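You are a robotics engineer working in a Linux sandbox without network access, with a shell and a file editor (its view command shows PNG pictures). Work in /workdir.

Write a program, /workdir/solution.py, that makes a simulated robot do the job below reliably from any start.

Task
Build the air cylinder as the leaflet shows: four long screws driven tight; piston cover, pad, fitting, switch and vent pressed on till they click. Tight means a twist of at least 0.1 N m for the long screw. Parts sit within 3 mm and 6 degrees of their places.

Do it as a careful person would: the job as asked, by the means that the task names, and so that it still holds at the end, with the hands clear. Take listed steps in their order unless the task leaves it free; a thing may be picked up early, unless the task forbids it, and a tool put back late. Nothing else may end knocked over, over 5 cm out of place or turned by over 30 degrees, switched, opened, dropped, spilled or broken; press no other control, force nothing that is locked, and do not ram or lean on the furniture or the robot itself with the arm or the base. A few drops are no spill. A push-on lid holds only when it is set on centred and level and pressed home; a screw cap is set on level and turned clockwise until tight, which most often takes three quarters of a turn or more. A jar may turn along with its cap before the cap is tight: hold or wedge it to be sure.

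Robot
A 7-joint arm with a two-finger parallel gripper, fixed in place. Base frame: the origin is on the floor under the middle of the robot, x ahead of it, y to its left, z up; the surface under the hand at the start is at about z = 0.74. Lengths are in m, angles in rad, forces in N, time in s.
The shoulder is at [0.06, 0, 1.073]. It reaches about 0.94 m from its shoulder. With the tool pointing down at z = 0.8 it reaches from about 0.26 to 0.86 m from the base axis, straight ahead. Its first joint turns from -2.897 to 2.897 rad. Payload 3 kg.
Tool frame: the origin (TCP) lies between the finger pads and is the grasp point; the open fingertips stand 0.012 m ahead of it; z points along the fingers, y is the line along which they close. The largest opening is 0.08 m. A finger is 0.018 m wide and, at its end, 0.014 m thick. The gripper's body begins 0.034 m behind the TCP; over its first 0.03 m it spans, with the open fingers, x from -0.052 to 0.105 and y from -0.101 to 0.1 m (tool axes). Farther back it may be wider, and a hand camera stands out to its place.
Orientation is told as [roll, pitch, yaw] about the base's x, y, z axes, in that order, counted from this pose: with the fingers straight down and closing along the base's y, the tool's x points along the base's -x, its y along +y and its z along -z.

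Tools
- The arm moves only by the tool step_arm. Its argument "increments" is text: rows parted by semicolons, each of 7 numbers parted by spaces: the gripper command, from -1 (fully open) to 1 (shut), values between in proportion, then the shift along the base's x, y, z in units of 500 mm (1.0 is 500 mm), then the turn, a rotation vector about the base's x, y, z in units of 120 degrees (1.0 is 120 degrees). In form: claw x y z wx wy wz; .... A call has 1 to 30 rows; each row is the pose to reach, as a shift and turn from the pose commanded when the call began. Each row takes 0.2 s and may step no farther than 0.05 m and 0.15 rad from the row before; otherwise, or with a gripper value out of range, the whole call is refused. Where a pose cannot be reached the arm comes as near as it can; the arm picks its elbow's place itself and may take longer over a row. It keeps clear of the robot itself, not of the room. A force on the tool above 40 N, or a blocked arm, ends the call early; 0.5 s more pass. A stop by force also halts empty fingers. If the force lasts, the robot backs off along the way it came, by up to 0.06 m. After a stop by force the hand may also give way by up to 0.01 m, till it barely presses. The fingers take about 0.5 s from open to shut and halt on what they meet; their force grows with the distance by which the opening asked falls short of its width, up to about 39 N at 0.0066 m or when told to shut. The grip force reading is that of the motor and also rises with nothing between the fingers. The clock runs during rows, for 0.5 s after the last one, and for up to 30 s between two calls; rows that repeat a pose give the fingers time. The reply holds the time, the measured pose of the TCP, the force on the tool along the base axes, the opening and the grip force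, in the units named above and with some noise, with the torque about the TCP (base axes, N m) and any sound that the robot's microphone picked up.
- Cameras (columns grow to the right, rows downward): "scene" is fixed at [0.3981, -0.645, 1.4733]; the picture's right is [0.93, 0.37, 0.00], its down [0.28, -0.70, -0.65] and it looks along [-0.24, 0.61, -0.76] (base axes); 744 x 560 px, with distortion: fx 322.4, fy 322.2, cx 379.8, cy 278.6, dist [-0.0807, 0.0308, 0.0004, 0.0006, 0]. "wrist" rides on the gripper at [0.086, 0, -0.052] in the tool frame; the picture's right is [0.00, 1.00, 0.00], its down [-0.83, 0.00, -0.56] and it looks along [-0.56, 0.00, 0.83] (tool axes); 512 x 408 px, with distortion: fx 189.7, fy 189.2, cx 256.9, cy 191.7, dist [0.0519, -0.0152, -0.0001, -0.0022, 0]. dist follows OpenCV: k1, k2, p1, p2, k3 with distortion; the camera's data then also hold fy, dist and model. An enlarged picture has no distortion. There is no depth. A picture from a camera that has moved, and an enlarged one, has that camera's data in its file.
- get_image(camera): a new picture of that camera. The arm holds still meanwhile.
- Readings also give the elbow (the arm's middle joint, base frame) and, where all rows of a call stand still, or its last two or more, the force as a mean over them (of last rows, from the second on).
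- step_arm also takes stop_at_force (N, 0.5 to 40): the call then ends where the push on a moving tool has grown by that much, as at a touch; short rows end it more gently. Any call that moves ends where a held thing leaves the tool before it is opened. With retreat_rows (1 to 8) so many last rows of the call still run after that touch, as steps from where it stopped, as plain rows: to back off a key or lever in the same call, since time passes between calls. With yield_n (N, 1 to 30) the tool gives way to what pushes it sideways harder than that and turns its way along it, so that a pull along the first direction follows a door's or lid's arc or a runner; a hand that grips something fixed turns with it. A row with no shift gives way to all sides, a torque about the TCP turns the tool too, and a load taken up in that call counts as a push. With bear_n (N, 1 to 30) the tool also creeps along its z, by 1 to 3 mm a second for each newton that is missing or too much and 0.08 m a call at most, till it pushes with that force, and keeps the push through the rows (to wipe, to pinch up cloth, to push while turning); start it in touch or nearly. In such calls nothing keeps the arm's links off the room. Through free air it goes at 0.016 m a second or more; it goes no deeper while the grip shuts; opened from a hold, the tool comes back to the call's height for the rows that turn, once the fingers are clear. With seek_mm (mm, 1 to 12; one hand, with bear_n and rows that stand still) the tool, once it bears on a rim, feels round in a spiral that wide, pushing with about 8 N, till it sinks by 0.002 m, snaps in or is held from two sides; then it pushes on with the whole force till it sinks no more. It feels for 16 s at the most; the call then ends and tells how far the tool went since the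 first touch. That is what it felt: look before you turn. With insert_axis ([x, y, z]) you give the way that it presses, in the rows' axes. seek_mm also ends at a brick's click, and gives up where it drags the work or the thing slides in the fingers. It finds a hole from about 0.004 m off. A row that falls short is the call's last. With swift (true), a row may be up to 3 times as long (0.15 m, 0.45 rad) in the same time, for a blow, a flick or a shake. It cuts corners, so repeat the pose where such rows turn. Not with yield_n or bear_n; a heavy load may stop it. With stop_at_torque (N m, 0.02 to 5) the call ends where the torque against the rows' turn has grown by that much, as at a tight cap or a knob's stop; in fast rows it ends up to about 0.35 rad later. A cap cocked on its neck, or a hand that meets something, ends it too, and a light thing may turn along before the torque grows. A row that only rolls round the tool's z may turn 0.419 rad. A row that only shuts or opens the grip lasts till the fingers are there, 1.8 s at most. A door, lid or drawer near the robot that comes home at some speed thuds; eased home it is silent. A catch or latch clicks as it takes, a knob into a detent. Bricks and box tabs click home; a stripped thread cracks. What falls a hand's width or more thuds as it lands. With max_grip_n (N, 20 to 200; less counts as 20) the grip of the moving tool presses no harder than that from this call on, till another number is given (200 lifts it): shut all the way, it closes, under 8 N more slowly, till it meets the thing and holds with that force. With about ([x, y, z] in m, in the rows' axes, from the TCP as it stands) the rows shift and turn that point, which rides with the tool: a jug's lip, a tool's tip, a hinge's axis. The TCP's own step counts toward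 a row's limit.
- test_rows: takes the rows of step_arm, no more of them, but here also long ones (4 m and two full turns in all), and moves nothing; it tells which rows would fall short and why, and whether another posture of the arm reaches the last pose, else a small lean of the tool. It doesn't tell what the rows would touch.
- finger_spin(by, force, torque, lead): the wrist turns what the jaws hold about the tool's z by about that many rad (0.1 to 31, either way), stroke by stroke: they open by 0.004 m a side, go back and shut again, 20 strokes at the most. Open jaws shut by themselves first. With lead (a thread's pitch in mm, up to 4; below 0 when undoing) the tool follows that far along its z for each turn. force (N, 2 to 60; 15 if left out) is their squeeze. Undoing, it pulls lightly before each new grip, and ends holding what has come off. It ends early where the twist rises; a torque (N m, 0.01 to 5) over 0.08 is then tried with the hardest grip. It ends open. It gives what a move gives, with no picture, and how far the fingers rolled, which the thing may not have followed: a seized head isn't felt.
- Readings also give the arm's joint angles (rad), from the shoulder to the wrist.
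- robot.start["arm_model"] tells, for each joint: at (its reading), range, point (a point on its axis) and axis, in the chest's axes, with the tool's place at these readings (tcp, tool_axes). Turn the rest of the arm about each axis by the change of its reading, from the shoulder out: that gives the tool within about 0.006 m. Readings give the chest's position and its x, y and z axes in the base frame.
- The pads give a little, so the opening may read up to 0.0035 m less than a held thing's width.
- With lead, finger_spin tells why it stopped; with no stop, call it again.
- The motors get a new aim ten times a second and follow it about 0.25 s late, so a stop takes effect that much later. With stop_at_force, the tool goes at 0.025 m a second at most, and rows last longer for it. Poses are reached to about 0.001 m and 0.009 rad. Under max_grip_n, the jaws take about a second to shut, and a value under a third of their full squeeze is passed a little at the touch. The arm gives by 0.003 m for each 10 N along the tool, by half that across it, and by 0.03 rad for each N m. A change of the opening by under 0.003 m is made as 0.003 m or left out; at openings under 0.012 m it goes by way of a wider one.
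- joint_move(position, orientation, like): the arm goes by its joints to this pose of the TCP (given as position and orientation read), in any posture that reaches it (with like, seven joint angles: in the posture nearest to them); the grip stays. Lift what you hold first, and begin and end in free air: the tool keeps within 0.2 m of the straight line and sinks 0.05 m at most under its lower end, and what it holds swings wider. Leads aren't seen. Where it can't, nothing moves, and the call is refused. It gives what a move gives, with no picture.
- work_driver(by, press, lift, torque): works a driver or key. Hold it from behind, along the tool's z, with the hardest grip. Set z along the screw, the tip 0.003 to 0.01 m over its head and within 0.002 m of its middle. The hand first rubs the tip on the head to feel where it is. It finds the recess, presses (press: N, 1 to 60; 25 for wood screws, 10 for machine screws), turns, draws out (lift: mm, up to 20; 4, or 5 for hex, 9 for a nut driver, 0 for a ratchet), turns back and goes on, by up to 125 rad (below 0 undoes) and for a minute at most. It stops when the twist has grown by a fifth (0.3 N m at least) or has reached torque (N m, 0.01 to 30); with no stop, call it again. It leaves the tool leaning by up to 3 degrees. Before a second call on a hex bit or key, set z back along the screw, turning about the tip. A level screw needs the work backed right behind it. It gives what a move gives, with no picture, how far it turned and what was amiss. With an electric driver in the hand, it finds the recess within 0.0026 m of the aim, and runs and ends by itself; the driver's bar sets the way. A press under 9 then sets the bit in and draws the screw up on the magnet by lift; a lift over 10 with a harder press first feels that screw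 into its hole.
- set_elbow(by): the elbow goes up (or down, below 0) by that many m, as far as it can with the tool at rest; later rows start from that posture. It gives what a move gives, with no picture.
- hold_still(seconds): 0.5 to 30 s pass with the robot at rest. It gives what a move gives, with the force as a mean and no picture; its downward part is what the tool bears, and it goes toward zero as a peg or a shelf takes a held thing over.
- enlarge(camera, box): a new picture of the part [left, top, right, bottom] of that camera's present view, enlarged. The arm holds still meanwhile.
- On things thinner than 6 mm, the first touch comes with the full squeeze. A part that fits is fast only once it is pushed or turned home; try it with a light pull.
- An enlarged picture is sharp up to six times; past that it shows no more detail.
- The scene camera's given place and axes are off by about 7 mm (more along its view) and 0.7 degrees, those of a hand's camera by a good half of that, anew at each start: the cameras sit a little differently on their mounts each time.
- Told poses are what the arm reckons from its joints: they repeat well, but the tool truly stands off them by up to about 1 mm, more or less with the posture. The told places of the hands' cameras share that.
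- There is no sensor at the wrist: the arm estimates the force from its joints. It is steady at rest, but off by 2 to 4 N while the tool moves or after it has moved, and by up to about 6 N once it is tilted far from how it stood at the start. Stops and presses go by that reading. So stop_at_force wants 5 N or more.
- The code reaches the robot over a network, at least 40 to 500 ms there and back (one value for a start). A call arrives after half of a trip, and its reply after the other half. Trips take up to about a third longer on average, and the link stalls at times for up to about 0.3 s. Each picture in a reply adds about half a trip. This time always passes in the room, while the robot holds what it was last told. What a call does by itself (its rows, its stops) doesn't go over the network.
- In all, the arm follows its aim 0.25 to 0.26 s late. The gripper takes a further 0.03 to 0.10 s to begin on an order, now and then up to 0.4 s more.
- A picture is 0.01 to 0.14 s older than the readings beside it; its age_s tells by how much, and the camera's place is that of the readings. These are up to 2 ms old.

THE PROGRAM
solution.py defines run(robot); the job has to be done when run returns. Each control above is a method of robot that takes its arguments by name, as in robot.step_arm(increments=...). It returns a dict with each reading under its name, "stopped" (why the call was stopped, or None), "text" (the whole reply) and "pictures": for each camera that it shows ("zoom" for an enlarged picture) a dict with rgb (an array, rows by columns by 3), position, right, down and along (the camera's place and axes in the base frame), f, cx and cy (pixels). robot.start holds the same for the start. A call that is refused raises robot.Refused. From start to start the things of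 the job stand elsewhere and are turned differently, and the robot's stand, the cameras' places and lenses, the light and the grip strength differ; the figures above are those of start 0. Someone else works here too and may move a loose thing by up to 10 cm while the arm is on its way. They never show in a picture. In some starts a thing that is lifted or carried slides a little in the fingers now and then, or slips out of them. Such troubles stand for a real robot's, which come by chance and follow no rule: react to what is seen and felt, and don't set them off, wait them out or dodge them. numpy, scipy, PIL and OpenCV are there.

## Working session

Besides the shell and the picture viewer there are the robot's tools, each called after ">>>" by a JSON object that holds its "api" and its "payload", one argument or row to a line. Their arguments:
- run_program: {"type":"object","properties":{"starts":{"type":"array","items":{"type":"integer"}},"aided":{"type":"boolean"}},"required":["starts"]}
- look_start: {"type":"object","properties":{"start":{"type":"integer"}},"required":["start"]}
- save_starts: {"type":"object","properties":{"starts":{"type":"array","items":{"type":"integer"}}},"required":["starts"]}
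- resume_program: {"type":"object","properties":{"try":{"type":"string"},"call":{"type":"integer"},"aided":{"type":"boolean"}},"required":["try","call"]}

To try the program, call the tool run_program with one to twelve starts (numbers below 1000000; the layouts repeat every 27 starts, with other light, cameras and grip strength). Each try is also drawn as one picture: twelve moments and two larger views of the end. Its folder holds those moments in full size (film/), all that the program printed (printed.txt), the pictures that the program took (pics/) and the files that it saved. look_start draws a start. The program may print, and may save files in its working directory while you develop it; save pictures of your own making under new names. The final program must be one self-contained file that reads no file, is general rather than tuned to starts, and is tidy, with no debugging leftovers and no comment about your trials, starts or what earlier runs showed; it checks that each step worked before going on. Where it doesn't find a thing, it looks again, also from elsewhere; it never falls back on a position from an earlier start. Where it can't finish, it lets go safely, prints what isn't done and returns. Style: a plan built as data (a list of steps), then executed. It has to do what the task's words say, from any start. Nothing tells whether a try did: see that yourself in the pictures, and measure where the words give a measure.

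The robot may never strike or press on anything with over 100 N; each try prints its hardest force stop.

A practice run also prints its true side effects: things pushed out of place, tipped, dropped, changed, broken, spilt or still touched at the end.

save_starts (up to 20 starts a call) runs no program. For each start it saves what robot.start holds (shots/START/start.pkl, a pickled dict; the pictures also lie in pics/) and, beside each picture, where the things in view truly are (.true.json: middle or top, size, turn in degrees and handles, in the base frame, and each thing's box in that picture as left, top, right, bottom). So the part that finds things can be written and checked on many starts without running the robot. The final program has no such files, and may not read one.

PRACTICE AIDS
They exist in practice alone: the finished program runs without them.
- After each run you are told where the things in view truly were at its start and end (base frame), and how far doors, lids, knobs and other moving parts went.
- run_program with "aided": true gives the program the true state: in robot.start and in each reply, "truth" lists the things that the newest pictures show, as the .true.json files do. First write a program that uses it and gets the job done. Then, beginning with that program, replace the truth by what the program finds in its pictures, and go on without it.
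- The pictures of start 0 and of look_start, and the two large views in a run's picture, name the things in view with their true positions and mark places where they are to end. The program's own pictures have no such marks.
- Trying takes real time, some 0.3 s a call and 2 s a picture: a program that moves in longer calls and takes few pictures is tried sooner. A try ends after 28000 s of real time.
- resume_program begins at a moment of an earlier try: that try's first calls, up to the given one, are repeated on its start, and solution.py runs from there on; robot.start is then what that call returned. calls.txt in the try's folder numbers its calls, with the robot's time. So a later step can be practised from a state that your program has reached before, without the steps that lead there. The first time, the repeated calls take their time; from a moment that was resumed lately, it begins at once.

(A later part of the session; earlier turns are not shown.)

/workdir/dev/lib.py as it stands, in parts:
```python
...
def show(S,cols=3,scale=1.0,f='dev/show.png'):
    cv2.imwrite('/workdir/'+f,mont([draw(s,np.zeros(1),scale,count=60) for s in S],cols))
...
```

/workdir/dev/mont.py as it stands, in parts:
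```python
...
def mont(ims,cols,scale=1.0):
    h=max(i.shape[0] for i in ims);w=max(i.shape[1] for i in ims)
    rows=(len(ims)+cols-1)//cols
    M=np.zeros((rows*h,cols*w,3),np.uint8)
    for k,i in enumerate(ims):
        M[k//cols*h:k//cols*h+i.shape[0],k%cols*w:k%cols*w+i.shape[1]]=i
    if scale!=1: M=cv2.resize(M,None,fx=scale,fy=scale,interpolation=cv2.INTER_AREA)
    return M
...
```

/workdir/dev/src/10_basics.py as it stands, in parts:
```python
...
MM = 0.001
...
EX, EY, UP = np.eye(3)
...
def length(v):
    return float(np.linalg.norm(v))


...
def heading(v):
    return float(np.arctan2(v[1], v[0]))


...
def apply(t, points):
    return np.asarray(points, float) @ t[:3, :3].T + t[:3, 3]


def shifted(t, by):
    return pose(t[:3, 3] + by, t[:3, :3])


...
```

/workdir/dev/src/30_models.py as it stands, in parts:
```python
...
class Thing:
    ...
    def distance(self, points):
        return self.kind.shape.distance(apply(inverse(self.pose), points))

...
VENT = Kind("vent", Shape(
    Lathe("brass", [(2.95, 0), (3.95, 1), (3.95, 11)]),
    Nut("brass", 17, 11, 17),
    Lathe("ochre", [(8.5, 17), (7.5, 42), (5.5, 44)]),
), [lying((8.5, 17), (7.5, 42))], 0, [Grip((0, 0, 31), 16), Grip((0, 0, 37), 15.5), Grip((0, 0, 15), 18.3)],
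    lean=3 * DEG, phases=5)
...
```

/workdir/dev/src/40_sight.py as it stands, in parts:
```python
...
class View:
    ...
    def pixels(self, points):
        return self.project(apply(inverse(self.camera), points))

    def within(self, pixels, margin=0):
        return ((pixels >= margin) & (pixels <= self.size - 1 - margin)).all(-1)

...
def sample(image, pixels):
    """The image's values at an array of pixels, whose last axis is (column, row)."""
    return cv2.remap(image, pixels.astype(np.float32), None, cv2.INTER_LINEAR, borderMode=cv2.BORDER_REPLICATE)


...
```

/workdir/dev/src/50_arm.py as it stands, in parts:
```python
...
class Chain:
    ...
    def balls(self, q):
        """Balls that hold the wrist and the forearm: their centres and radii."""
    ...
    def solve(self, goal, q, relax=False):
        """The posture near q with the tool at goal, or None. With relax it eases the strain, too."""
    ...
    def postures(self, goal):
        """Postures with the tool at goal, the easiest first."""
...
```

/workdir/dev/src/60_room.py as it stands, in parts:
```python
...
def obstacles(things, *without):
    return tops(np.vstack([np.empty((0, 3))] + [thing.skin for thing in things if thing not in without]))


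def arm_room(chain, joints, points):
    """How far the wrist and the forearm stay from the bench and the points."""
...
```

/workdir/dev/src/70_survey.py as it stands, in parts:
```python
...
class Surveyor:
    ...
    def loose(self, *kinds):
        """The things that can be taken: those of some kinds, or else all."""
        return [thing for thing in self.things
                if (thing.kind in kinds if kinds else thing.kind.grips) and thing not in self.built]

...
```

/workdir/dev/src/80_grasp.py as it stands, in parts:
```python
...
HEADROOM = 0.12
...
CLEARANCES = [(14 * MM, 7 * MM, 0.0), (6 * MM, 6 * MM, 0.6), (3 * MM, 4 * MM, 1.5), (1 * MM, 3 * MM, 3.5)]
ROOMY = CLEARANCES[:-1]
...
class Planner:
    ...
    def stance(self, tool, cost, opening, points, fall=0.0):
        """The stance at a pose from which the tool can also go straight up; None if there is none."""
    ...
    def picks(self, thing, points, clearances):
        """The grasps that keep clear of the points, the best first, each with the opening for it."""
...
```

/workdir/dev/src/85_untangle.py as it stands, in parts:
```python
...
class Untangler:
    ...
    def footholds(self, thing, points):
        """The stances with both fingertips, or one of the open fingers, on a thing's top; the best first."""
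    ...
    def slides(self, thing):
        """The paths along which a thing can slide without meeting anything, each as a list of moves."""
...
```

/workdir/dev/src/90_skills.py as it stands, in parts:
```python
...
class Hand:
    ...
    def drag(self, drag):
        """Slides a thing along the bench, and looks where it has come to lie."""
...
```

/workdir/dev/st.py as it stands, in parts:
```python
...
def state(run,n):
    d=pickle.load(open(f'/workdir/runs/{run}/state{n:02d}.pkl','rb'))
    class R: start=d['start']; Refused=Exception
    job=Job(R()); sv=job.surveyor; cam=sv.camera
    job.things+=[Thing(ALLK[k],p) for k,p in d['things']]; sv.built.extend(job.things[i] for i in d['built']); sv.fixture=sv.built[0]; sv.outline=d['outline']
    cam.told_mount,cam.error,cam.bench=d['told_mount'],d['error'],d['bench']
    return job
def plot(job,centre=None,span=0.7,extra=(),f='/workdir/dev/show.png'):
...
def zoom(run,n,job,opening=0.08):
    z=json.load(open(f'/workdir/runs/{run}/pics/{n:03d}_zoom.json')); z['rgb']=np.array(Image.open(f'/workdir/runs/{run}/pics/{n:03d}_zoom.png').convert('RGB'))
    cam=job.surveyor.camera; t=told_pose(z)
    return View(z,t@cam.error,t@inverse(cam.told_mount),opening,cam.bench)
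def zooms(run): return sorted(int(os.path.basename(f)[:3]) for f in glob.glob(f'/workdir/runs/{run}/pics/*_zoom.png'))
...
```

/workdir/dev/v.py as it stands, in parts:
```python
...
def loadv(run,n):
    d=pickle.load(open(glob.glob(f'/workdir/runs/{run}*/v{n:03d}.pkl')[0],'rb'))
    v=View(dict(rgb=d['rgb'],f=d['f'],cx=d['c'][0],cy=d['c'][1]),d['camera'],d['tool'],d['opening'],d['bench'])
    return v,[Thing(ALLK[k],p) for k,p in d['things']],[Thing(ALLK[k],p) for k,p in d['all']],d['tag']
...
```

```bash
cd /workdir; ls runs/037_start211 runs/037_start208 | head -60; grep -n "STATE" runs/037_start211/log.txt | tail -8; grep -n "vent" runs/037_start211/log.txt | head -50; grep -n "STATE\|driver" runs/037_start208/log.txt | tail -30
```

```text
runs/037_start208:
calls.txt
film
film.png
log.txt
pics
printed.txt
replies.txt
solution.py
state01.pkl
state02.pkl
state03.pkl
state04.pkl
state05.pkl
state06.pkl
state07.pkl
state08.pkl
state09.pkl
state10.pkl
state11.pkl
state12.pkl
state13.pkl
state14.pkl
state15.pkl
state16.pkl
state17.pkl
state18.pkl
state19.pkl
state20.pkl
state21.pkl
v001.pkl
v002.pkl
v003.pkl
v004.pkl
v005.pkl
v006.pkl
v007.pkl
v008.pkl
v009.pkl
v010.pkl
v011.pkl
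v012.pkl
v013.pkl
v014.pkl
v015.pkl
v016.pkl
v017.pkl
v018.pkl
v019.pkl
v020.pkl
v021.pkl
v022.pkl
v023.pkl
v024.pkl
v025.pkl
v026.pkl
v027.pkl
v028.pkl
v029.pkl
v030.pkl
327: 653.6 == STATE 23 call 394 real 1605: drive a long screw tight
335: 673.4 == STATE 24 call 406 real 1660: drive a long screw tight
343: 695.7 == STATE 25 call 417 real 1725: put the electric driver back in its rack
351: 710.6 == STATE 26 call 429 real 1758: put the bush in its place
363: 736.1 == STATE 27 call 447 real 1801: put the wiper in its place
375: 758.1 == STATE 28 call 464 real 1847: put the pad in its place
390: 792.1 == STATE 29 call 485 real 1924: press the pad on till it clicks
398: 802.2 == STATE 30 call 493 real 1943: put the vent in its place
14:  25.2   found vent score=0.46 at=[616.10 370.02 748.41]
21:  25.2 found: fixture, screw rack, long screw, long screw, long screw, long screw, cap holder, driver rack, electric driver, hand driver, leaflet, leaflet, switch rack, switch, gasket holder, gasket, seal, seal, wiper, magnet, piston cover, bumper, pad, vent, spring, front cap, bush, barrel, rod, fitting
50:  76.0 rehearsed vent cost=NONE
114: 204.4   confirm vent score=0.36 shift=[0.05 -0.65 0.67]
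141: 258.3   confirm vent score=0.44 shift=[-0.53 0.15 -0.00]
210: 401.5   confirm vent score=0.40 shift=[-0.02 -0.10 -0.01]
220: 419.0   confirm vent score=0.40 shift=[0.20 -0.04 -0.01]
398: 802.2 == STATE 30 call 493 real 1943: put the vent in its place
399: 802.2 rehearsed vent cost=NONE
400: 806.7   confirm vent score=0.48 shift=[0.02 0.17 -0.12] #91
401: 806.7 TROUBLE the hand cannot get at the vent 
402: 806.7 rehearsed vent cost=NONE
403: 811.4   confirm vent score=0.48 shift=[-0.01 0.15 -0.15] #92
404: 811.4 TROUBLE the hand cannot get at the vent 
405: 811.4 rehearsed vent cost=NONE
406: 815.8   confirm vent score=0.47 shift=[0.24 0.15 -0.19] #93
407: 815.8 TROUBLE the hand cannot get at the vent 
408: 815.8 rehearsed vent cost=NONE
409: 820.2   confirm vent score=0.47 shift=[-0.26 -0.28 0.08] #94
410: 820.2 TROUBLE the hand cannot get at the vent 
411: 820.2 rehearsed vent cost=NONE
412: 825.4   confirm vent score=0.48 shift=[0.31 0.20 0.06] #95
413: 825.4 TROUBLE the hand cannot get at the vent 
414: 825.4 rehearsed vent cost=NONE
415: 830.7   confirm vent score=0.48 shift=[-0.01 0.03 0.07] #96
416: 830.7 TROUBLE the hand cannot get at the vent 
417: 830.7 rehearsed vent cost=NONE
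418: 835.2   confirm vent score=0.48 shift=[-0.16 0.13 0.00] #97
419: 835.2 TROUBLE the hand cannot get at the vent 
420: 835.2 rehearsed vent cost=NONE
421: 839.7   confirm vent score=0.49 shift=[0.09 -0.14 0.01] #98
422: 839.7 TROUBLE the hand cannot get at the vent 
423: 839.7 rehearsed vent cost=NONE
424: 844.4   confirm vent score=0.47 shift=[0.04 -0.11 0.04] #99
425: 844.4 TROUBLE the hand cannot get at the vent 
426: 844.4 rehearsed vent cost=NONE
427: 848.8   confirm vent score=0.47 shift=[-0.07 0.14 0.03] #100
428: 848.8 TROUBLE the hand cannot get at the vent 
435:<run_path>.DeadEnd: could not put the vent in its place
4:  27.8   found driver rack score=0.63 at=[939.18 115.67 775.18]
21:  61.3 found: fixture, cap holder, leaflet, leaflet, switch rack, switch, driver rack, electric driver, hand driver, screw rack, long screw, long screw, long screw, long screw, gasket holder, gasket, piston cover, seal, seal, bumper, wiper, barrel, vent, bush, rod, pad, front cap, spring, magnet, fitting
22:  61.3 == STATE 1 call 26 real 349: move aside the parts that would be hard to get at
59: 122.2 == STATE 2 call 55 real 488: put the gasket in its place
76: 153.7 == STATE 3 call 74 real 537: put the fitting in its place
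89: 184.8 == STATE 4 call 93 real 602: press the fitting on till it clicks
97: 199.6 == STATE 5 call 102 real 620: put the switch in its place
110: 220.6 == STATE 6 call 121 real 662: press the switch on till it clicks
117: 229.9 == STATE 7 call 129 real 674: put the rod in its place
134: 251.4 == STATE 8 call 148 real 712: put the seal in its place
159: 287.4 == STATE 9 call 174 real 777: put the magnet in its place
173: 307.2 == STATE 10 call 190 real 816: put the seal in its place
187: 330.7 == STATE 11 call 207 real 858: put the piston cover in its place
202: 353.9 == STATE 12 call 224 real 905: press the piston cover on till it clicks
205: 365.6 == STATE 13 call 229 real 917: put the spring in its place
217: 401.0 == STATE 14 call 248 real 1003: put the bumper in its place
230: 427.4 == STATE 15 call 265 real 1056: put the barrel in its place
242: 454.1 == STATE 16 call 282 real 1109: put the front cap in its place
254: 480.4 == STATE 17 call 299 real 1158: put the long screw in its place
270: 509.2 == STATE 18 call 318 real 1219: put the long screw in its place
285: 534.4 == STATE 19 call 336 real 1279: put the long screw in its place
299: 561.8 == STATE 20 call 354 real 1337: put the long screw in its place
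312: 590.4 == STATE 21 call 372 real 1400: drive a long screw tight
313: 594.0   confirm electric driver score=0.30 shift=[-0.89 0.03 -0.03]
314: 595.6   nearby electric driver here=0.21 there=0.07 shift=[-4.13 68.32 -0.04]
315: 595.6   confirm electric driver score=0.21 shift=[-0.09 -0.09 -0.14] #68
316: 602.1 grip electric driver short=-0.38 opening=41.80 width=42.00
320: 607.1 TROUBLE the electric driver has gone astray 
336:<run_path>.DeadEnd: the electric driver is not to be seen
```

```bash
cd /workdir/dev; export OMP_NUM_THREADS=1 OPENBLAS_NUM_THREADS=1; cat > c7.py <<'EOF'
from st import *
job=state('037_start211',30)
vent=job.surveyor.loose(VENT)[0]
plot(job,vent.centre,0.3)
print(vent.centre, [ (t.kind.name, round(t.distance(vent.skin).min()/MM)) for t in job.things if t is not vent and t.distance(vent.skin).min()<0.12])
EOF
python3 c7.py; sed -n 22,52p ../runs/037_start211/log.txt
```

```text
[0.6158 0.3694 0.7491] [('fixture', 36), ('leaflet', 63), ('gasket', 82), ('switch', 85), ('rod', 91), ('seal', 92), ('magnet', 96), ('seal', 99), ('piston cover', 105), ('spring', 115), ('barrel', 84), ('long screw', 114), ('long screw', 75), ('long screw', 97)]
  25.2 == STATE 1 call 20 real 260: move aside the parts that would be hard to get at
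  25.2 rehearsed gasket cost=[0.97 0.76]
  25.2 making room for fitting 
  25.2 Transfer seal cost=0.65 opening=51.30 tilt=5.00
  58.8   confirm seal score=0.44 shift=[0.36 0.79 0.00]
  58.8   confirm spring score=0.41 shift=[0.71 1.18 0.00]
  58.8   confirm fitting score=0.31 shift=[0.30 0.58 0.01]
  61.3   confirm seal score=0.52 shift=[0.02 0.09 0.25] #1
  65.6 grip seal short=0.10 opening=37.90 width=39.30
  76.0   confirm seal score=0.59 shift=[-0.33 -1.09 0.07]
  76.0 rehearsed fitting cost=[1.30 3.03]
  76.0 rehearsed switch cost=[0.17 0.29]
  76.0 rehearsed rod cost=[2.26 0.52]
  76.0 rehearsed seal cost=[0.02 3.35]
  76.0 rehearsed magnet cost=[3.69 2.94]
  76.0 rehearsed seal cost=[0.07 2.87]
  76.0 rehearsed piston cover cost=[0.05 2.60]
  76.0 rehearsed spring cost=[0.01 2.12]
  76.0 rehearsed bumper cost=[0.66 1.50]
  76.0 rehearsed barrel cost=[0.01 1.40]
  76.0 rehearsed front cap cost=[4.17 0.11]
  76.0 rehearsed long screw cost=[0.00 1.18]
  76.0 rehearsed long screw cost=[0.00 1.24]
  76.0 rehearsed long screw cost=[0.00 1.25]
  76.0 rehearsed long screw cost=[0.03 1.18]
  76.0 rehearsed bush cost=[1.52 0.84]
  76.0 rehearsed wiper cost=[0.02 0.79]
  76.0 rehearsed pad cost=[2.51 0.31]
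  76.0 rehearsed vent cost=NONE
  76.0 == STATE 2 call 34 real 420: put the gasket in its place
  76.0 rehearsed gasket cost=[0.97 0.76]
```

View /workdir/dev/show.png

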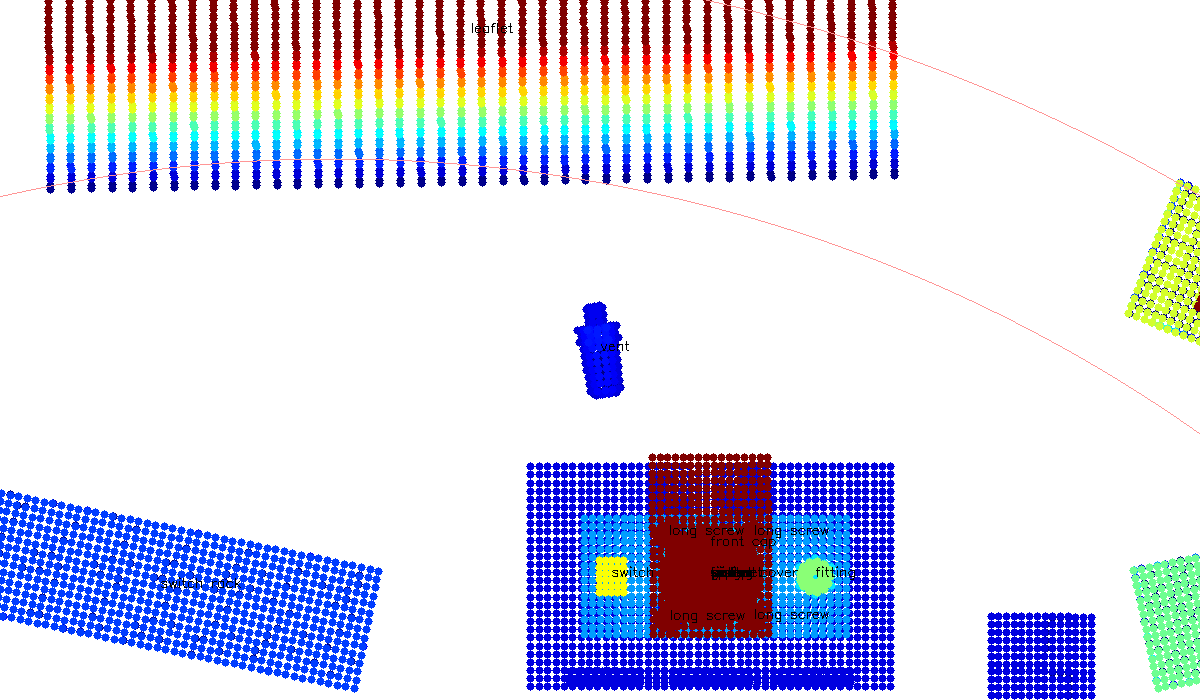

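```bash
cd /workdir/dev; export OMP_NUM_THREADS=1 OPENBLAS_NUM_THREADS=1; cat > c7.py <<'EOF'
from st import *
import time
for n in (2,30):
    job=state('037_start211',n)
    vent=job.surveyor.loose(VENT)[0]
    if n==2: plot(job,vent.centre,0.3)
    print(n, vent.centre, [ (t.kind.name, round(t.distance(vent.skin).min()/MM)) for t in job.things if t is not vent and t.distance(vent.skin).min()<0.12])
    pts=obstacles(job.things,vent)
    for name,cl in (('roomy',ROOMY),('all',CLEARANCES)):
        ps=list(job.planner.picks(vent,pts,cl))
        print(name,len(ps),[(round(g.cost,2),round(np.degrees(np.arctan2(g.tool[2,0],-g.tool[2,2]))),round(np.degrees(heading(g.tool[:3,1]))),bool(job.planner.stance(g.tool,0,o,pts))) for g,o in ps][:30])
    t=time.time()
    u=job.untangler
    st=u.footholds(vent,pts); print('footholds',len(st),[round(s.cost,2) for s in st[:5]])
    sl=list(u.slides(vent)); print('slides',len(sl))
    d=u.drag(vent); print('drag',d is not None,time.time()-t)
EOF
python3 c7.py
```

```text
2 [0.6161 0.37   0.7484] [('fixture', 37), ('leaflet', 62), ('magnet', 2), ('barrel', 57), ('rod', 71)]
roomy 0 []
all 0 []
footholds 0 []
slides 22
drag False 0.23770451545715332
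30 [0.6158 0.3694 0.7491] [('fixture', 36), ('leaflet', 63), ('gasket', 82), ('switch', 85), ('rod', 91), ('seal', 92), ('magnet', 96), ('seal', 99), ('piston cover', 105), ('spring', 115), ('barrel', 84), ('long screw', 114), ('long screw', 75), ('long screw', 97)]
roomy 1 [(np.float64(2.5), 3, -37, False)]
all 3 [(np.float64(2.5), 3, -37, False), (np.float64(4.71), -2, -37, False), (np.float64(6.3), -12, -37, False)]
footholds 0 []
slides 48
drag False 0.8705620765686035
```

View /workdir/dev/show.png

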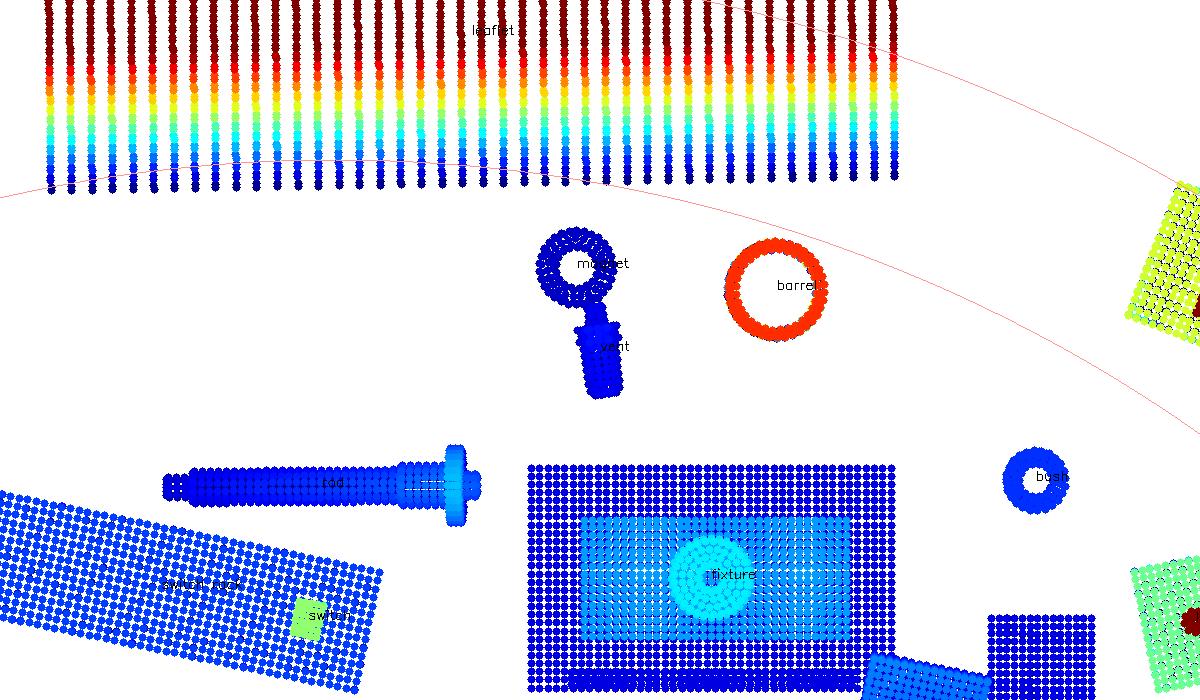

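```bash
cd /workdir/dev; export OMP_NUM_THREADS=1 OPENBLAS_NUM_THREADS=1; grep -n "vent" ../runs/034_start157/log.txt ../runs/035_start157/log.txt | head -30; cat p1.py; cat > c7.py <<'EOF'
from st import *
import time
job=state('037_start211',30)
vent=job.surveyor.loose(VENT)[0]
pts=obstacles(job.things,vent)
for g,o in job.planner.picks(vent,pts,CLEARANCES):
    ch=job.arm.chain
    for q in ch.postures(g.tool):
        c,r=ch.balls(q)
        print(np.round(q,2), arm_room(ch,q,pts), ch.solve(shifted(g.tool,UP*HEADROOM),q) is not None)
        for t in job.things:
            rr=arm_room(ch,q,t.skin)
            if rr<0.02: print('   ',t.kind.name,rr)
EOF
python3 c7.py
```

```text
../runs/034_start157/log.txt:14:  28.4   found vent score=0.49 at=[617.02 371.03 748.33]
../runs/034_start157/log.txt:21:  28.4 found: fixture, screw rack, long screw, long screw, long screw, long screw, cap holder, driver rack, electric driver, hand driver, gasket holder, gasket, switch rack, switch, leaflet, leaflet, seal, seal, pad, bumper, wiper, spring, bush, vent, piston cover, magnet, barrel, fitting, front cap, rod
../runs/034_start157/log.txt:50:  77.9 rehearsed vent cost=NONE
../runs/034_start157/log.txt:58:  96.7   confirm vent score=0.54 shift=[-0.31 0.35 -0.00]
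../runs/034_start157/log.txt:117: 204.5   confirm vent score=0.42 shift=[-0.35 -0.41 0.00]
../runs/034_start157/log.txt:145: 255.6   confirm vent score=0.45 shift=[0.70 -0.54 0.00]
../runs/034_start157/log.txt:163: 281.7   confirm vent score=0.50 shift=[0.16 0.23 0.01]
../runs/034_start157/log.txt:220: 393.6   confirm vent score=0.40 shift=[0.14 -0.45 -0.01]
../runs/034_start157/log.txt:265: 531.0   nearby vent here=0.09 there=0.51 shift=[-8.16 10.74 0.00]
../runs/034_start157/log.txt:266: 531.0   confirm vent score=0.51 shift=[-8.16 10.74 0.00]
../runs/034_start157/log.txt:288: 632.8   confirm vent score=0.45 shift=[0.06 -1.49 -0.00]
../runs/034_start157/log.txt:297: 676.6   confirm vent score=0.44 shift=[-0.32 0.25 -0.00]
../runs/034_start157/log.txt:307: 716.3   confirm vent score=0.45 shift=[-0.01 0.04 -0.00]
../runs/034_start157/log.txt:313: 748.0   confirm vent score=0.45 shift=[1.00 0.47 0.00]
../runs/034_start157/log.txt:322: 790.5   confirm vent score=0.49 shift=[-0.08 -0.35 0.00]
../runs/034_start157/log.txt:331: 832.7   confirm vent score=0.48 shift=[-0.38 0.81 0.00]
../runs/034_start157/log.txt:340: 876.5   confirm vent score=0.49 shift=[0.08 -0.44 0.00]
../runs/034_start157/log.txt:352: 921.9   confirm vent score=0.50 shift=[0.59 0.10 0.00]
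../runs/034_start157/log.txt:361: 964.2   confirm vent score=0.50 shift=[-0.34 -0.08 0.00]
../runs/034_start157/log.txt:370:1006.4   confirm vent score=0.52 shift=[-0.33 0.38 0.00]
../runs/034_start157/log.txt:380:1049.1   confirm vent score=0.48 shift=[0.28 -0.70 0.00]
../runs/034_start157/log.txt:400:1138.3   confirm vent score=0.45 shift=[-0.38 -0.35 1.25]
../runs/034_start157/log.txt:430:1270.1   confirm vent score=0.47 shift=[0.41 -0.14 -0.01]
../runs/034_start157/log.txt:447:1355.7   confirm vent score=0.49 shift=[0.28 0.12 -0.01]
../runs/034_start157/log.txt:491:1571.0   confirm vent score=0.42 shift=[-0.41 -0.24 0.03]
../runs/034_start157/log.txt:504:1617.2   confirm vent score=0.42 shift=[0.62 -1.15 0.00]
../runs/034_start157/log.txt:513:1657.5   confirm vent score=0.42 shift=[-0.24 1.26 0.00]
from lib import *
import lib, traceback
from multiprocessing import Pool
TT=pickle.load(open('dev/found/true.pkl','rb'))
tilt=lambda T:round(np.arctan2(T[2,0],-T[2,2])/DEG)
def setup(s):
    d=pickle.load(open(SV[s],'rb'))
    class R: start={**d['start'],'pictures':{'wrist':{'position':np.array(d['start']['position'])+[-.086,0,.052]}}}
    job=Job(R()); job.things+= [t for t in found(s) if t.kind not in LOOSE and t.kind is not GASKET]+[Thing(ALLK[n],p) for n,p in TT[s]]
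    job.surveyor.fixture=job.things[0]; job.surveyor.built=[job.things[0]]
    job.surveyor.outline=apply(job.things[0].pose, [[-.6,-.19,0],[.6,-.19,0],[.6,.41,0],[-.6,.41,0]])[:, :2].astype(np.float32)
    return job
def work(s):
    job=setup(s); out=[]; t0=time.time(); pl=job.planner
    class H:
        def take(h,x): h.x=x
        def lay_down(h,st):
            x=h.x; old=x.thing.centre; x.thing.pose=shifted(st.tool,-UP*st.fall)@x.grasp.hold
            out.append('[aside %s %.1f/%.1f by %d]'%(x.thing.kind.name,x.pick.cost,x.place.cost,length(x.thing.centre-old)/MM))
        def drag(h,x):
            old=copy(x.thing); x.thing.pose=x.pick.tool@x.path[-1]@inverse(x.pick.tool)@old.pose
            out.append('[DRAG %s %.1f op%d t%d by %s tw %d]'%(old.kind.name,x.pick.cost,x.pick.opening/MM,tilt(x.pick.tool),np.round(job.frame()[:3,:3].T@(x.thing.centre-old.centre)/MM)[:2],wrap(x.thing.yaw-old.yaw)/DEG))
    job.hand=H()
    try:
        ClearWays().run(job); out.append('(%.0fs)'%(time.time()-t0))
        for step in PLAN:
            if isinstance(step,Put):
                k=step.kind; seat=step.seat(job); t1=time.time()
                if not job.parts(k,seat): out.append('(no %s)'%k.name); job.things.append(Thing(k,seat.poses[0])); job.surveyor.built.append(job.things[-1]); continue
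                x=job.clear_way(k,seat) or out.append('tight') or pl.best_transfer(job.parts(k,seat),seat,job.things,CLEARANCES)
                if x:
                    t=x.thing
                    if '-v' in sys.argv or x.pick.cost>3 or x.place.cost>5.5 or time.time()-t1>6: out.append('%s %.1f/%.1f t%d/%d f%d %.0fs'%(k.name[-6:],x.pick.cost,x.place.cost,tilt(x.pick.tool),tilt(x.place.tool),x.place.fall/MM,time.time()-t1))
                else: t=job.parts(k,seat)[0]; out.append('**%s NONE'%k.name)
                t.pose=seat.poses[0]; job.surveyor.built.append(t)
                if not pl.pushing(t,step.astride*MM,job.things,0.0):
                    r=job.untangler.push_remedy(t,step.astride*MM,0.0); s2=pl.pushing(t,step.astride*MM,job.things,0.015)
                    out.append('**nopush %s slack:%s remedy:%s'%(k.name,bool(s2),r and r.thing.kind.name))
        st=Drive(BOLTS[0]); over=job.frame()@pose(np.r_[BOLTS[0],164]*MM)
        x=pl.best_transfer(job.surveyor.loose(DRIVER),Seat([over@s for s in spins_of(12)],0.0),job.things,CLEARANCES)
        out.append('driver %.1f t%d'%(x.pick.cost,tilt(x.pick.tool)) if x else '**driver NONE')
    except Exception: out.append(traceback.format_exc())
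    return '%d %.0fs '%(s,time.time()-t0)+'; '.join(out)
if __name__=='__main__':
    cv2.setNumThreads(1)
    with Pool(2) as p:
        for o in p.imap(work,[int(a) for a in sys.argv[1:] if a!='-v'] or sorted(SV)): print(o,flush=True)
[ 0.03  0.99  0.62  1.65 -0.78  0.72 -3.03] -0.03193876448368127 True
    rod -0.016383840526670516
    barrel 0.01921266560293157
    front cap -0.0010075905457999981
    long screw 0.008674581061092673
    long screw -0.005826485407671882
    long screw 0.013023181938448064
    bush 0.00035931972812956736
    wiper -0.005458479743415311
    pad -0.03193876448368127
[ 0.07  1.    0.62  1.58 -0.74  0.85 -3.06] -0.013698420826010041 True
    rod 0.0018798824510866396
    front cap 0.009254591655005792
    long screw 0.007333518382054399
    bush 0.016671946128917148
    wiper 0.011436653666202001
    pad -0.013698420826010041
[ 0.12  1.02  0.61  1.49 -0.68  1.07 -3.1 ] 0.010340147249926018 True
    pad 0.010340147249926018
```

```bash
cd /workdir; ls -d runs/0[23]* | wc -l; grep -H "TROUBLE" runs/03*/log.txt runs/02[5-9]*/log.txt | sed 's/runs\///; s/\/log.txt//' | grep -v "get at the vent" | awk '{print}' | cut -c1-130 | head -120; sed -n 312,322p runs/037_start208/log.txt | cut -c1-260; grep -n "driver" runs/037_start209/log.txt | cut -c1-200
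```

```text
57
030_start30: 342.9 TROUBLE the fitting does not go in 
030_start30: 430.3 TROUBLE the fitting does not go in 
030_start30: 450.5 TROUBLE things about the fitting are not where they were 
032_start125: 249.1 TROUBLE the seal has gone astray 
032_start125: 384.9 TROUBLE the spring has gone astray 
032_start125: 413.6 TROUBLE the spring has gone astray 
032_start125: 454.4 TROUBLE things about the spring are not where they were 
032_start31: 266.7 TROUBLE the fitting has gone astray 
032_start31:1080.2 TROUBLE the fitting is not to be seen 
032_start31:1746.8 TROUBLE the fitting is not to be seen 
032_start31:2411.2 TROUBLE the fitting is not to be seen 
032_start31:3076.8 TROUBLE the fitting is not to be seen 
032_start31:3764.3 TROUBLE the fitting is not to be seen 
032_start59: 354.4 TROUBLE the spring has gone astray 
032_start63: 389.9 TROUBLE things about the front cap are not where they were 
032_start69: 461.0 TROUBLE the long screw has gone astray 
032_start69: 502.5 TROUBLE the hand cannot get at the long screw 
032_start69: 502.5 TROUBLE the hand cannot get at the long screw 
032_start69: 502.5 TROUBLE the hand cannot get at the long screw 
032_start69: 502.5 TROUBLE the hand cannot get at the long screw 
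032_start69: 502.5 TROUBLE the hand cannot get at the long screw 
032_start97: 262.5 TROUBLE the fitting has gone astray 
032_start97: 371.3 TROUBLE the hand cannot get at the fitting 
032_start97: 371.3 TROUBLE the hand cannot get at the fitting 
032_start97: 371.3 TROUBLE the hand cannot get at the fitting 
032_start97: 371.3 TROUBLE the hand cannot get at the fitting 
032_start97: 371.3 TROUBLE the hand cannot get at the fitting 
033_start137: 291.7 TROUBLE things about the magnet are not where they were 
033_start137: 513.7 TROUBLE the long screw has gone astray 
033_start139: 414.7 TROUBLE things about the spring are not where they were 
033_start139: 669.4 TROUBLE the long screw does not go in 
033_start139: 776.6 TROUBLE the hand cannot get at the long screw 
033_start139: 781.3 TROUBLE the hand cannot get at the long screw 
033_start139: 785.2 TROUBLE the hand cannot get at the long screw 
033_start139: 790.4 TROUBLE the hand cannot get at the long screw 
033_start139: 795.1 TROUBLE the hand cannot get at the long screw 
033_start139: 799.8 TROUBLE the hand cannot get at the long screw 
033_start139: 804.7 TROUBLE the hand cannot get at the long screw 
033_start139: 809.3 TROUBLE the hand cannot get at the long screw 
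033_start139: 814.0 TROUBLE the hand cannot get at the long screw 
033_start139: 818.7 TROUBLE the hand cannot get at the long screw 
033_start145: 317.2 TROUBLE things about the piston cover are not where they were 
033_start149: 331.7 TROUBLE the hand cannot get at the rod 
033_start149: 335.4 TROUBLE the hand cannot get at the rod 
033_start149: 339.0 TROUBLE the hand cannot get at the rod 
033_start149: 342.8 TROUBLE the hand cannot get at the rod 
033_start149: 346.6 TROUBLE the hand cannot get at the rod 
033_start149: 351.1 TROUBLE the hand cannot get at the rod 
033_start149: 355.6 TROUBLE the hand cannot get at the rod 
033_start149: 360.2 TROUBLE the hand cannot get at the rod 
033_start149: 363.9 TROUBLE the hand cannot get at the rod 
033_start149: 368.0 TROUBLE the hand cannot get at the rod 
033_start151: 442.5 TROUBLE things about the spring are not where they were 
033_start153: 337.8 TROUBLE the fingers cannot get at the top of the seal 
033_start153: 372.8 TROUBLE the barrel has gone astray 
033_start153: 423.9 TROUBLE the seal is stuck above its seat 
033_start153: 432.7 TROUBLE the hand cannot get at the seal 
033_start153: 437.4 TROUBLE the hand cannot get at the seal 
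033_start153: 442.0 TROUBLE the hand cannot get at the seal 
033_start153: 446.9 TROUBLE the hand cannot get at the seal 
033_start153: 451.5 TROUBLE the hand cannot get at the seal 
033_start153: 456.0 TROUBLE the hand cannot get at the seal 
033_start153: 460.5 TROUBLE the hand cannot get at the seal 
033_start154: 105.0 TROUBLE things about the fitting are not where they were 
033_start154: 629.6 TROUBLE the long screw does not go in 
033_start154: 748.9 TROUBLE the long screw does not go in 
033_start154: 869.3 TROUBLE the hand cannot get at the long screw 
033_start154: 874.8 TROUBLE the hand cannot get at the long screw 
033_start154: 881.0 TROUBLE the hand cannot get at the long screw 
033_start154: 887.0 TROUBLE the hand cannot get at the long screw 
033_start154: 892.4 TROUBLE the hand cannot get at the long screw 
033_start154: 897.9 TROUBLE the hand cannot get at the long screw 
033_start154: 903.0 TROUBLE the hand cannot get at the long screw 
033_start154: 908.3 TROUBLE the hand cannot get at the long screw 
033_start154: 913.7 TROUBLE the hand cannot get at the long screw 
033_start154: 919.2 TROUBLE the hand cannot get at the long screw 
033_start156: 242.7 TROUBLE the switch has gone astray 
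033_start156: 699.6 TROUBLE the long screw does not go in 
033_start156: 778.9 TROUBLE things about the long screw are not where they were 
033_start156: 806.4 TROUBLE things about the long screw are not where they were 
033_start156: 845.6 TROUBLE things about the long screw are not where they were 
033_start156: 926.5 TROUBLE the hand cannot get at the long screw 
033_start156: 982.7 TROUBLE things about the long screw are not where they were 
033_start156:1006.3 TROUBLE things about the long screw are not where they were 
033_start156:1063.8 TROUBLE the long screw has gone astray 
033_start156:1077.2 TROUBLE the hand cannot get at the long screw 
033_start156:1083.1 TROUBLE the hand cannot get at the long screw 
033_start156:1087.7 TROUBLE the hand cannot get at the long screw 
033_start157: 321.8 TROUBLE the hand cannot get at the seal 
033_start157: 333.4 TROUBLE the hand cannot get at the seal 
033_start157: 343.8 TROUBLE the hand cannot get at the seal 
033_start157: 354.0 TROUBLE the hand cannot get at the seal 
033_start157: 364.2 TROUBLE the hand cannot get at the seal 
033_start157: 373.8 TROUBLE the hand cannot get at the seal 
033_start157: 383.5 TROUBLE the hand cannot get at the seal 
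033_start157: 393.6 TROUBLE the hand cannot get at the seal 
033_start157: 403.8 TROUBLE the hand cannot get at the seal 
033_start157: 413.3 TROUBLE the hand cannot get at the seal 
034_start139: 338.7 TROUBLE things about the seal are not where they were 
034_start149: 261.0 TROUBLE things about the magnet are not where they were 
034_start153: 475.9 TROUBLE the barrel has gone astray 
034_start153: 498.7 TROUBLE the barrel has gone astray 
034_start153: 881.6 TROUBLE things about the wiper are not where they were 
034_start157: 443.2 TROUBLE the front cap has gone astray 
034_start157: 492.2 TROUBLE the front cap has gone astray 
034_start157: 597.1 TROUBLE the front cap has gone astray 
034_start157: 716.3 TROUBLE things about the front cap are not where they were 
034_start157: 890.2 TROUBLE the hand cannot get at the front cap 
034_start157:1063.9 TROUBLE the hand cannot get at the front cap 
034_start157:1238.4 TROUBLE the hand cannot get at the front cap 
034_start157:1412.1 TROUBLE the hand cannot get at the front cap 
034_start157:1586.0 TROUBLE the hand cannot get at the front cap 
034_start157:1686.7 TROUBLE the hand cannot get at the front cap 
034_start163:  76.9 TROUBLE things about the bush are not where they were 
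034_start163: 260.5 TROUBLE things about the seal are not where they were 
034_start163: 264.1 TROUBLE things about the seal are not where they were 
034_start173: 192.7 TROUBLE things about the fitting are not where they were 
034_start173: 510.7 TROUBLE the bumper has gone astray 
034_start173: 542.1 TROUBLE things about the bumper are not where they were 
034_start173:1048.3 TROUBLE the pad has gone astray 
 590.4 == STATE 21 call 372 real 1400: drive a long screw tight
 594.0   confirm electric driver score=0.30 shift=[-0.89 0.03 -0.03]
 595.6   nearby electric driver here=0.21 there=0.07 shift=[-4.13 68.32 -0.04]
 595.6   confirm electric driver score=0.21 shift=[-0.09 -0.09 -0.14] #68
 602.1 grip electric driver short=-0.38 opening=41.80 width=42.00
 604.6    step_arm: stopped=None F=[0.90 -0.20 -4.00] out of reach, approached as far as the arm can=row 8 (row 8: the arm is stretched; short by 0.026 m and 0.0 rad)
 604.6    REFUSED joint_move: it found no way there; nothing moved
 607.1    step_arm: stopped=stopped in row 7: the held thing left the tool; the commande F=[-0.30 0.10 -0.40] heard=thud
 607.1 TROUBLE the electric driver has gone astray 
1148.8 Traceback (most recent call last):
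  File "solution.py", line 2644, in run
4:  28.9   found driver rack score=0.58 at=[565.98 638.75 776.15]
21:  28.9 found: fixture, cap holder, leaflet, leaflet, screw rack, long screw, long screw, long screw, long screw, driver rack, electric driver, hand driver, switch rack, switch, gasket holder, gaske
298: 575.6   confirm electric driver score=0.34 shift=[-1.58 0.50 -0.04]
299: 577.6   nearby electric driver here=0.23 there=0.33 shift=[-0.05 -1.64 -0.98]
300: 577.6   confirm electric driver score=0.33 shift=[-0.05 -1.64 -0.98] #67
301: 577.6 TROUBLE things about the electric driver are not where they were 
302: 581.8   confirm electric driver score=0.29 shift=[0.85 0.90 0.01]
303: 583.9   nearby electric driver here=0.18 there=0.13 shift=[6.02 3.10 -0.25]
304: 583.9   confirm electric driver score=0.18 shift=[-0.01 -0.07 0.46] #68
305: 590.9 grip electric driver short=-0.51 opening=45.80 width=42.00
306: 593.3 TROUBLE the electric driver has gone astray 
307:1029.6   found electric driver score=0.23 at=[525.51 662.16 856.89]
308:1034.0   nearby electric driver here=0.20 there=0.39 shift=[2.08 -3.70 0.51]
309:1034.0   confirm electric driver score=0.39 shift=[2.08 -3.70 0.51]
310:1034.0 TROUBLE things about the electric driver are not where they were 
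311:1037.2   confirm electric driver score=0.34 shift=[0.13 -0.32 -0.01]
312:1039.3   nearby electric driver here=0.23 there=0.23 shift=[-0.62 -2.56 0.65]
313:1039.3   confirm electric driver score=0.23 shift=[-0.24 -0.20 0.30] #69
314:1046.8 grip electric driver short=-0.41 opening=42.00 width=42.00
348:1162.5 == STATE 25 call 560 real 2495: put the electric driver back in its rack
355:1179.8   confirm electric driver score=0.25 shift=[0.15 0.78 -0.15]
```

View /workdir/runs/037_start208/film.png

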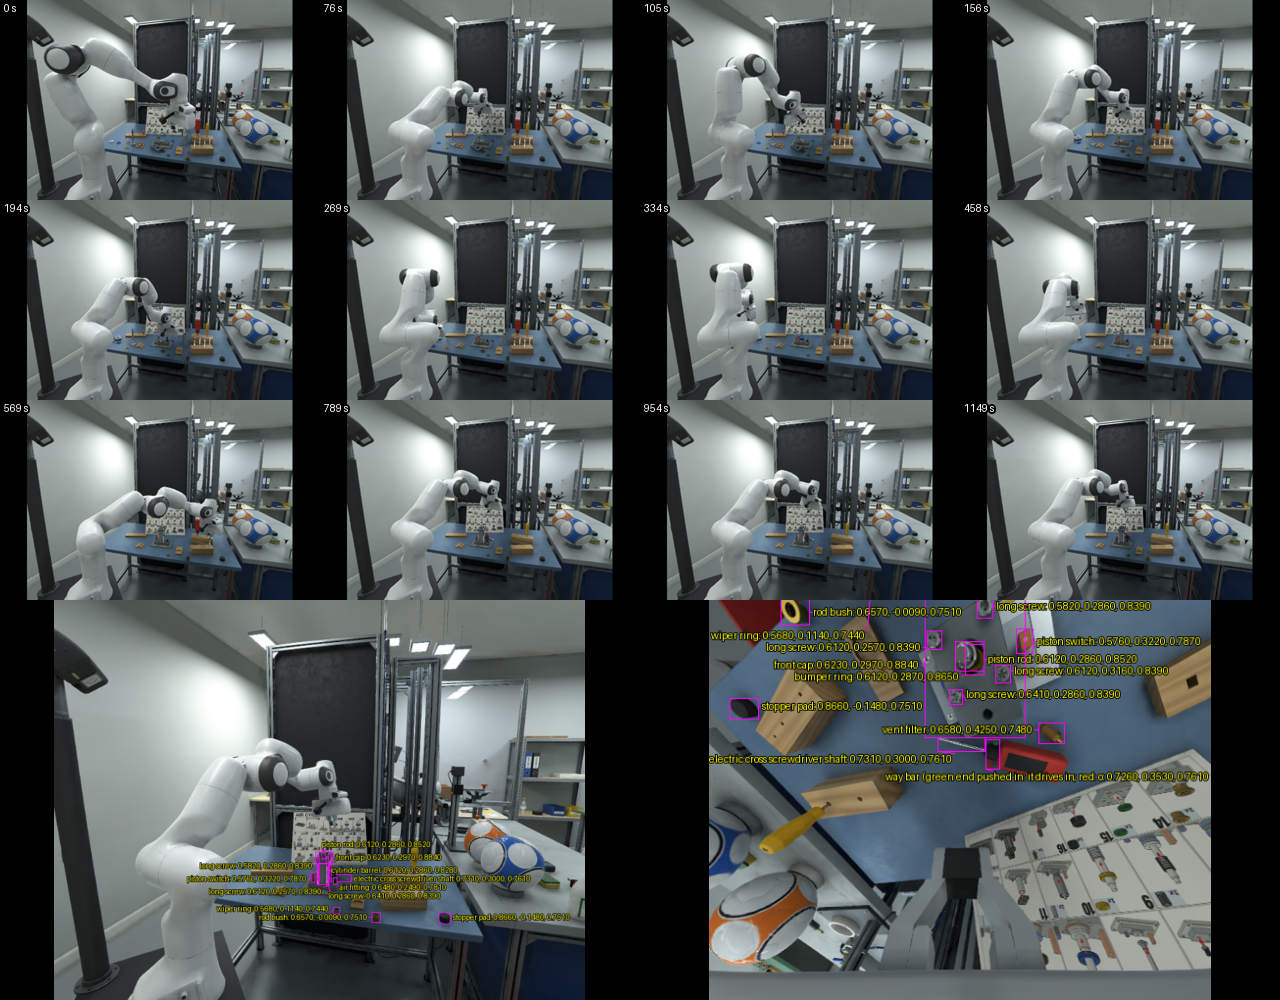

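```bash
cd /workdir/dev; export OMP_NUM_THREADS=1 OPENBLAS_NUM_THREADS=1; cat vv.py v.py; python3 vv.py 037_start209:67 037_start209:68 037_start209:69 037_start208:68
```

```text
"""vv.py run:n run:n ..."""
from v import *
ims=[]
for a in sys.argv[1:]:
    r,n=a.split(':'); v,th,al,tag=loadv(r,int(n)); im=over(v,th,al); cv2.putText(im,f'{a} {tag}',(4,16),0,.5,(0,255,255),1); ims.append(im)
cv2.imwrite('/workdir/dev/show.png',mont(ims,min(len(ims),3 if len(ims)!=4 else 2)))
"""v.py RUN n n n ... -> montage of noted views with overlays"""
from lib import *
def loadv(run,n):
    d=pickle.load(open(glob.glob(f'/workdir/runs/{run}*/v{n:03d}.pkl')[0],'rb'))
    v=View(dict(rgb=d['rgb'],f=d['f'],cx=d['c'][0],cy=d['c'][1]),d['camera'],d['tool'],d['opening'],d['bench'])
    return v,[Thing(ALLK[k],p) for k,p in d['things']],[Thing(ALLK[k],p) for k,p in d['all']],d['tag']
def over(v,things,screens=(),scale=1):
    im=cv2.resize(v.rgb[...,::-1],None,fx=scale,fy=scale,interpolation=cv2.INTER_CUBIC)
    for i,t in enumerate(things): draw(Sighting(v,t.kind.shape,lambda x:t.pose,[o for o in [*things,*screens] if length(o.centre-t.centre)>.003 or o.kind is not t.kind]),np.zeros(1),scale,(0,0,255) if i==0 else (0,255,0),im,40)
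    return im
if __name__=='__main__':
    ims=[]
    for n in sys.argv[2:]:
        v,th,al,tag=loadv(sys.argv[1],int(n)); im=over(v,th,al); cv2.putText(im,f'{n} {tag}',(4,16),0,.5,(0,255,255),1); ims.append(im)
    cv2.imwrite('/workdir/dev/show.png',mont(ims,min(len(ims),3 if len(ims)!=4 else 2)))
```

View /workdir/dev/show.png

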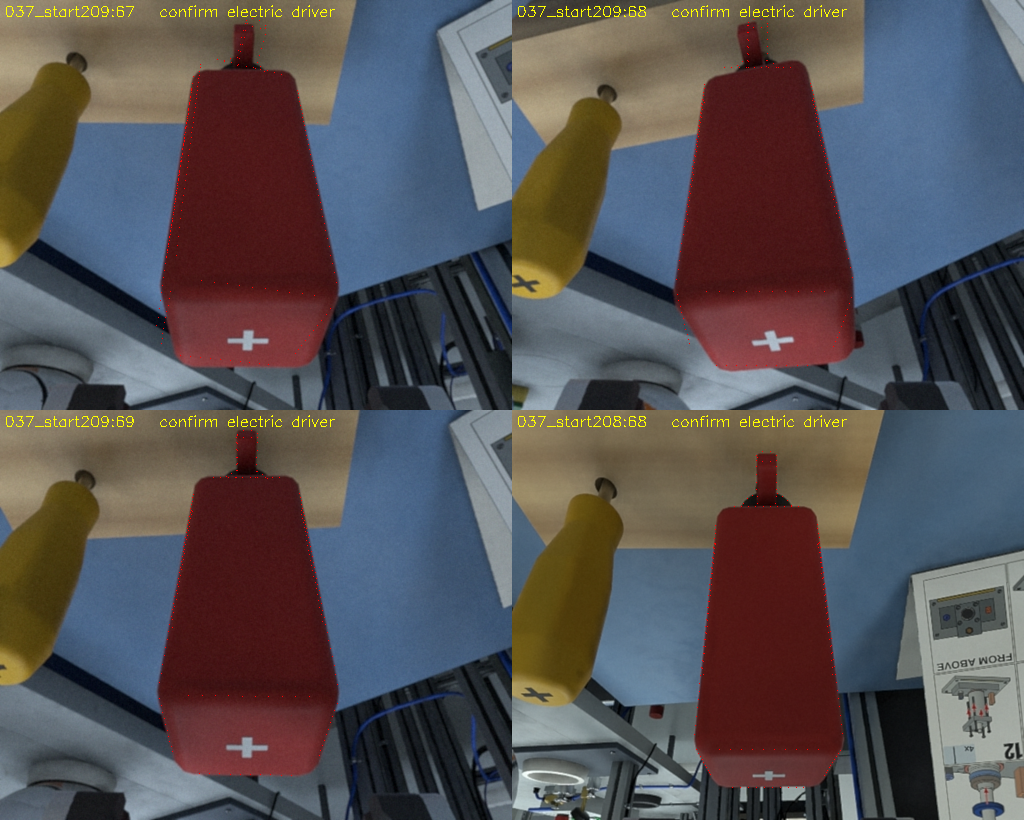

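```bash
cd /workdir/dev; export OMP_NUM_THREADS=1 OPENBLAS_NUM_THREADS=1; cat > c8.py <<'EOF'
from v import *
from st import *
ims=[]
for r,n in (('037_start209',69),('037_start209',67)):
    v,th,al,tag=loadv(r,n); t=th[0]
    g=np.stack(np.meshgrid(np.arange(-25,25,0.1),np.arange(25,-25,-0.1)),-1)
    P=apply(t.pose,np.dstack([g,np.full(g.shape[:2],226)])*MM)
    im=sample(v.rgb,v.pixels(P))[...,::-1].copy()
    for k in range(-20,21,5):
        cv2.line(im,(250+k*10,0),(250+k*10,10),(0,255,0)); cv2.line(im,(0,250+k*10),(10,250+k*10),(0,255,0))
    w=(im[...,1]>130)&(np.abs(g).max(-1)<12); ys,xs=np.nonzero(w)
    print('cross x',g[0,xs.min(),0],g[0,xs.max(),0],'y',g[ys.max(),0,1],g[ys.min(),0,1],'thick',np.sort(w.sum(0)[w.any(0)])[20]/10,np.sort(w.sum(1)[w.any(1)])[20]/10)
    ims.append(im)
job=state('037_start208',21); zs=zooms('037_start208'); print(len(zs))
best=[]
for n in zs[-70:]:
    v=zoom('037_start208',n,job); p=np.array([[.726,.40,.761]])
    px=v.pixels(p)[0]; d=length(p[0]-v.camera[:3,3])
    if v.within(px,60): best.append((v.f/d,n))
best.sort(reverse=True); print(best[:6])
for _,n in best[:4]: ims.append(cv2.resize(zoom('037_start208',n,job).rgb[...,::-1],(627,500))[:,60:560])
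cv2.imwrite('/workdir/dev/show.png',mont(ims,3))
EOF
python3 c8.py
```

```text
cross x -5.099999999999717 4.900000000000425 y -4.400000000000418 5.499999999999723 thick 1.8 2.2
cross x -8.199999999999761 2.2000000000003865 y -2.9000000000003965 7.999999999999758 thick 2.3 2.4
199
[(1428.0064516086386, 561), (1419.7221998868802, 586), (1415.9187626955365, 494), (1349.253399132427, 519), (1347.7193050938179, 607), (1337.0537003097888, 549)]
```

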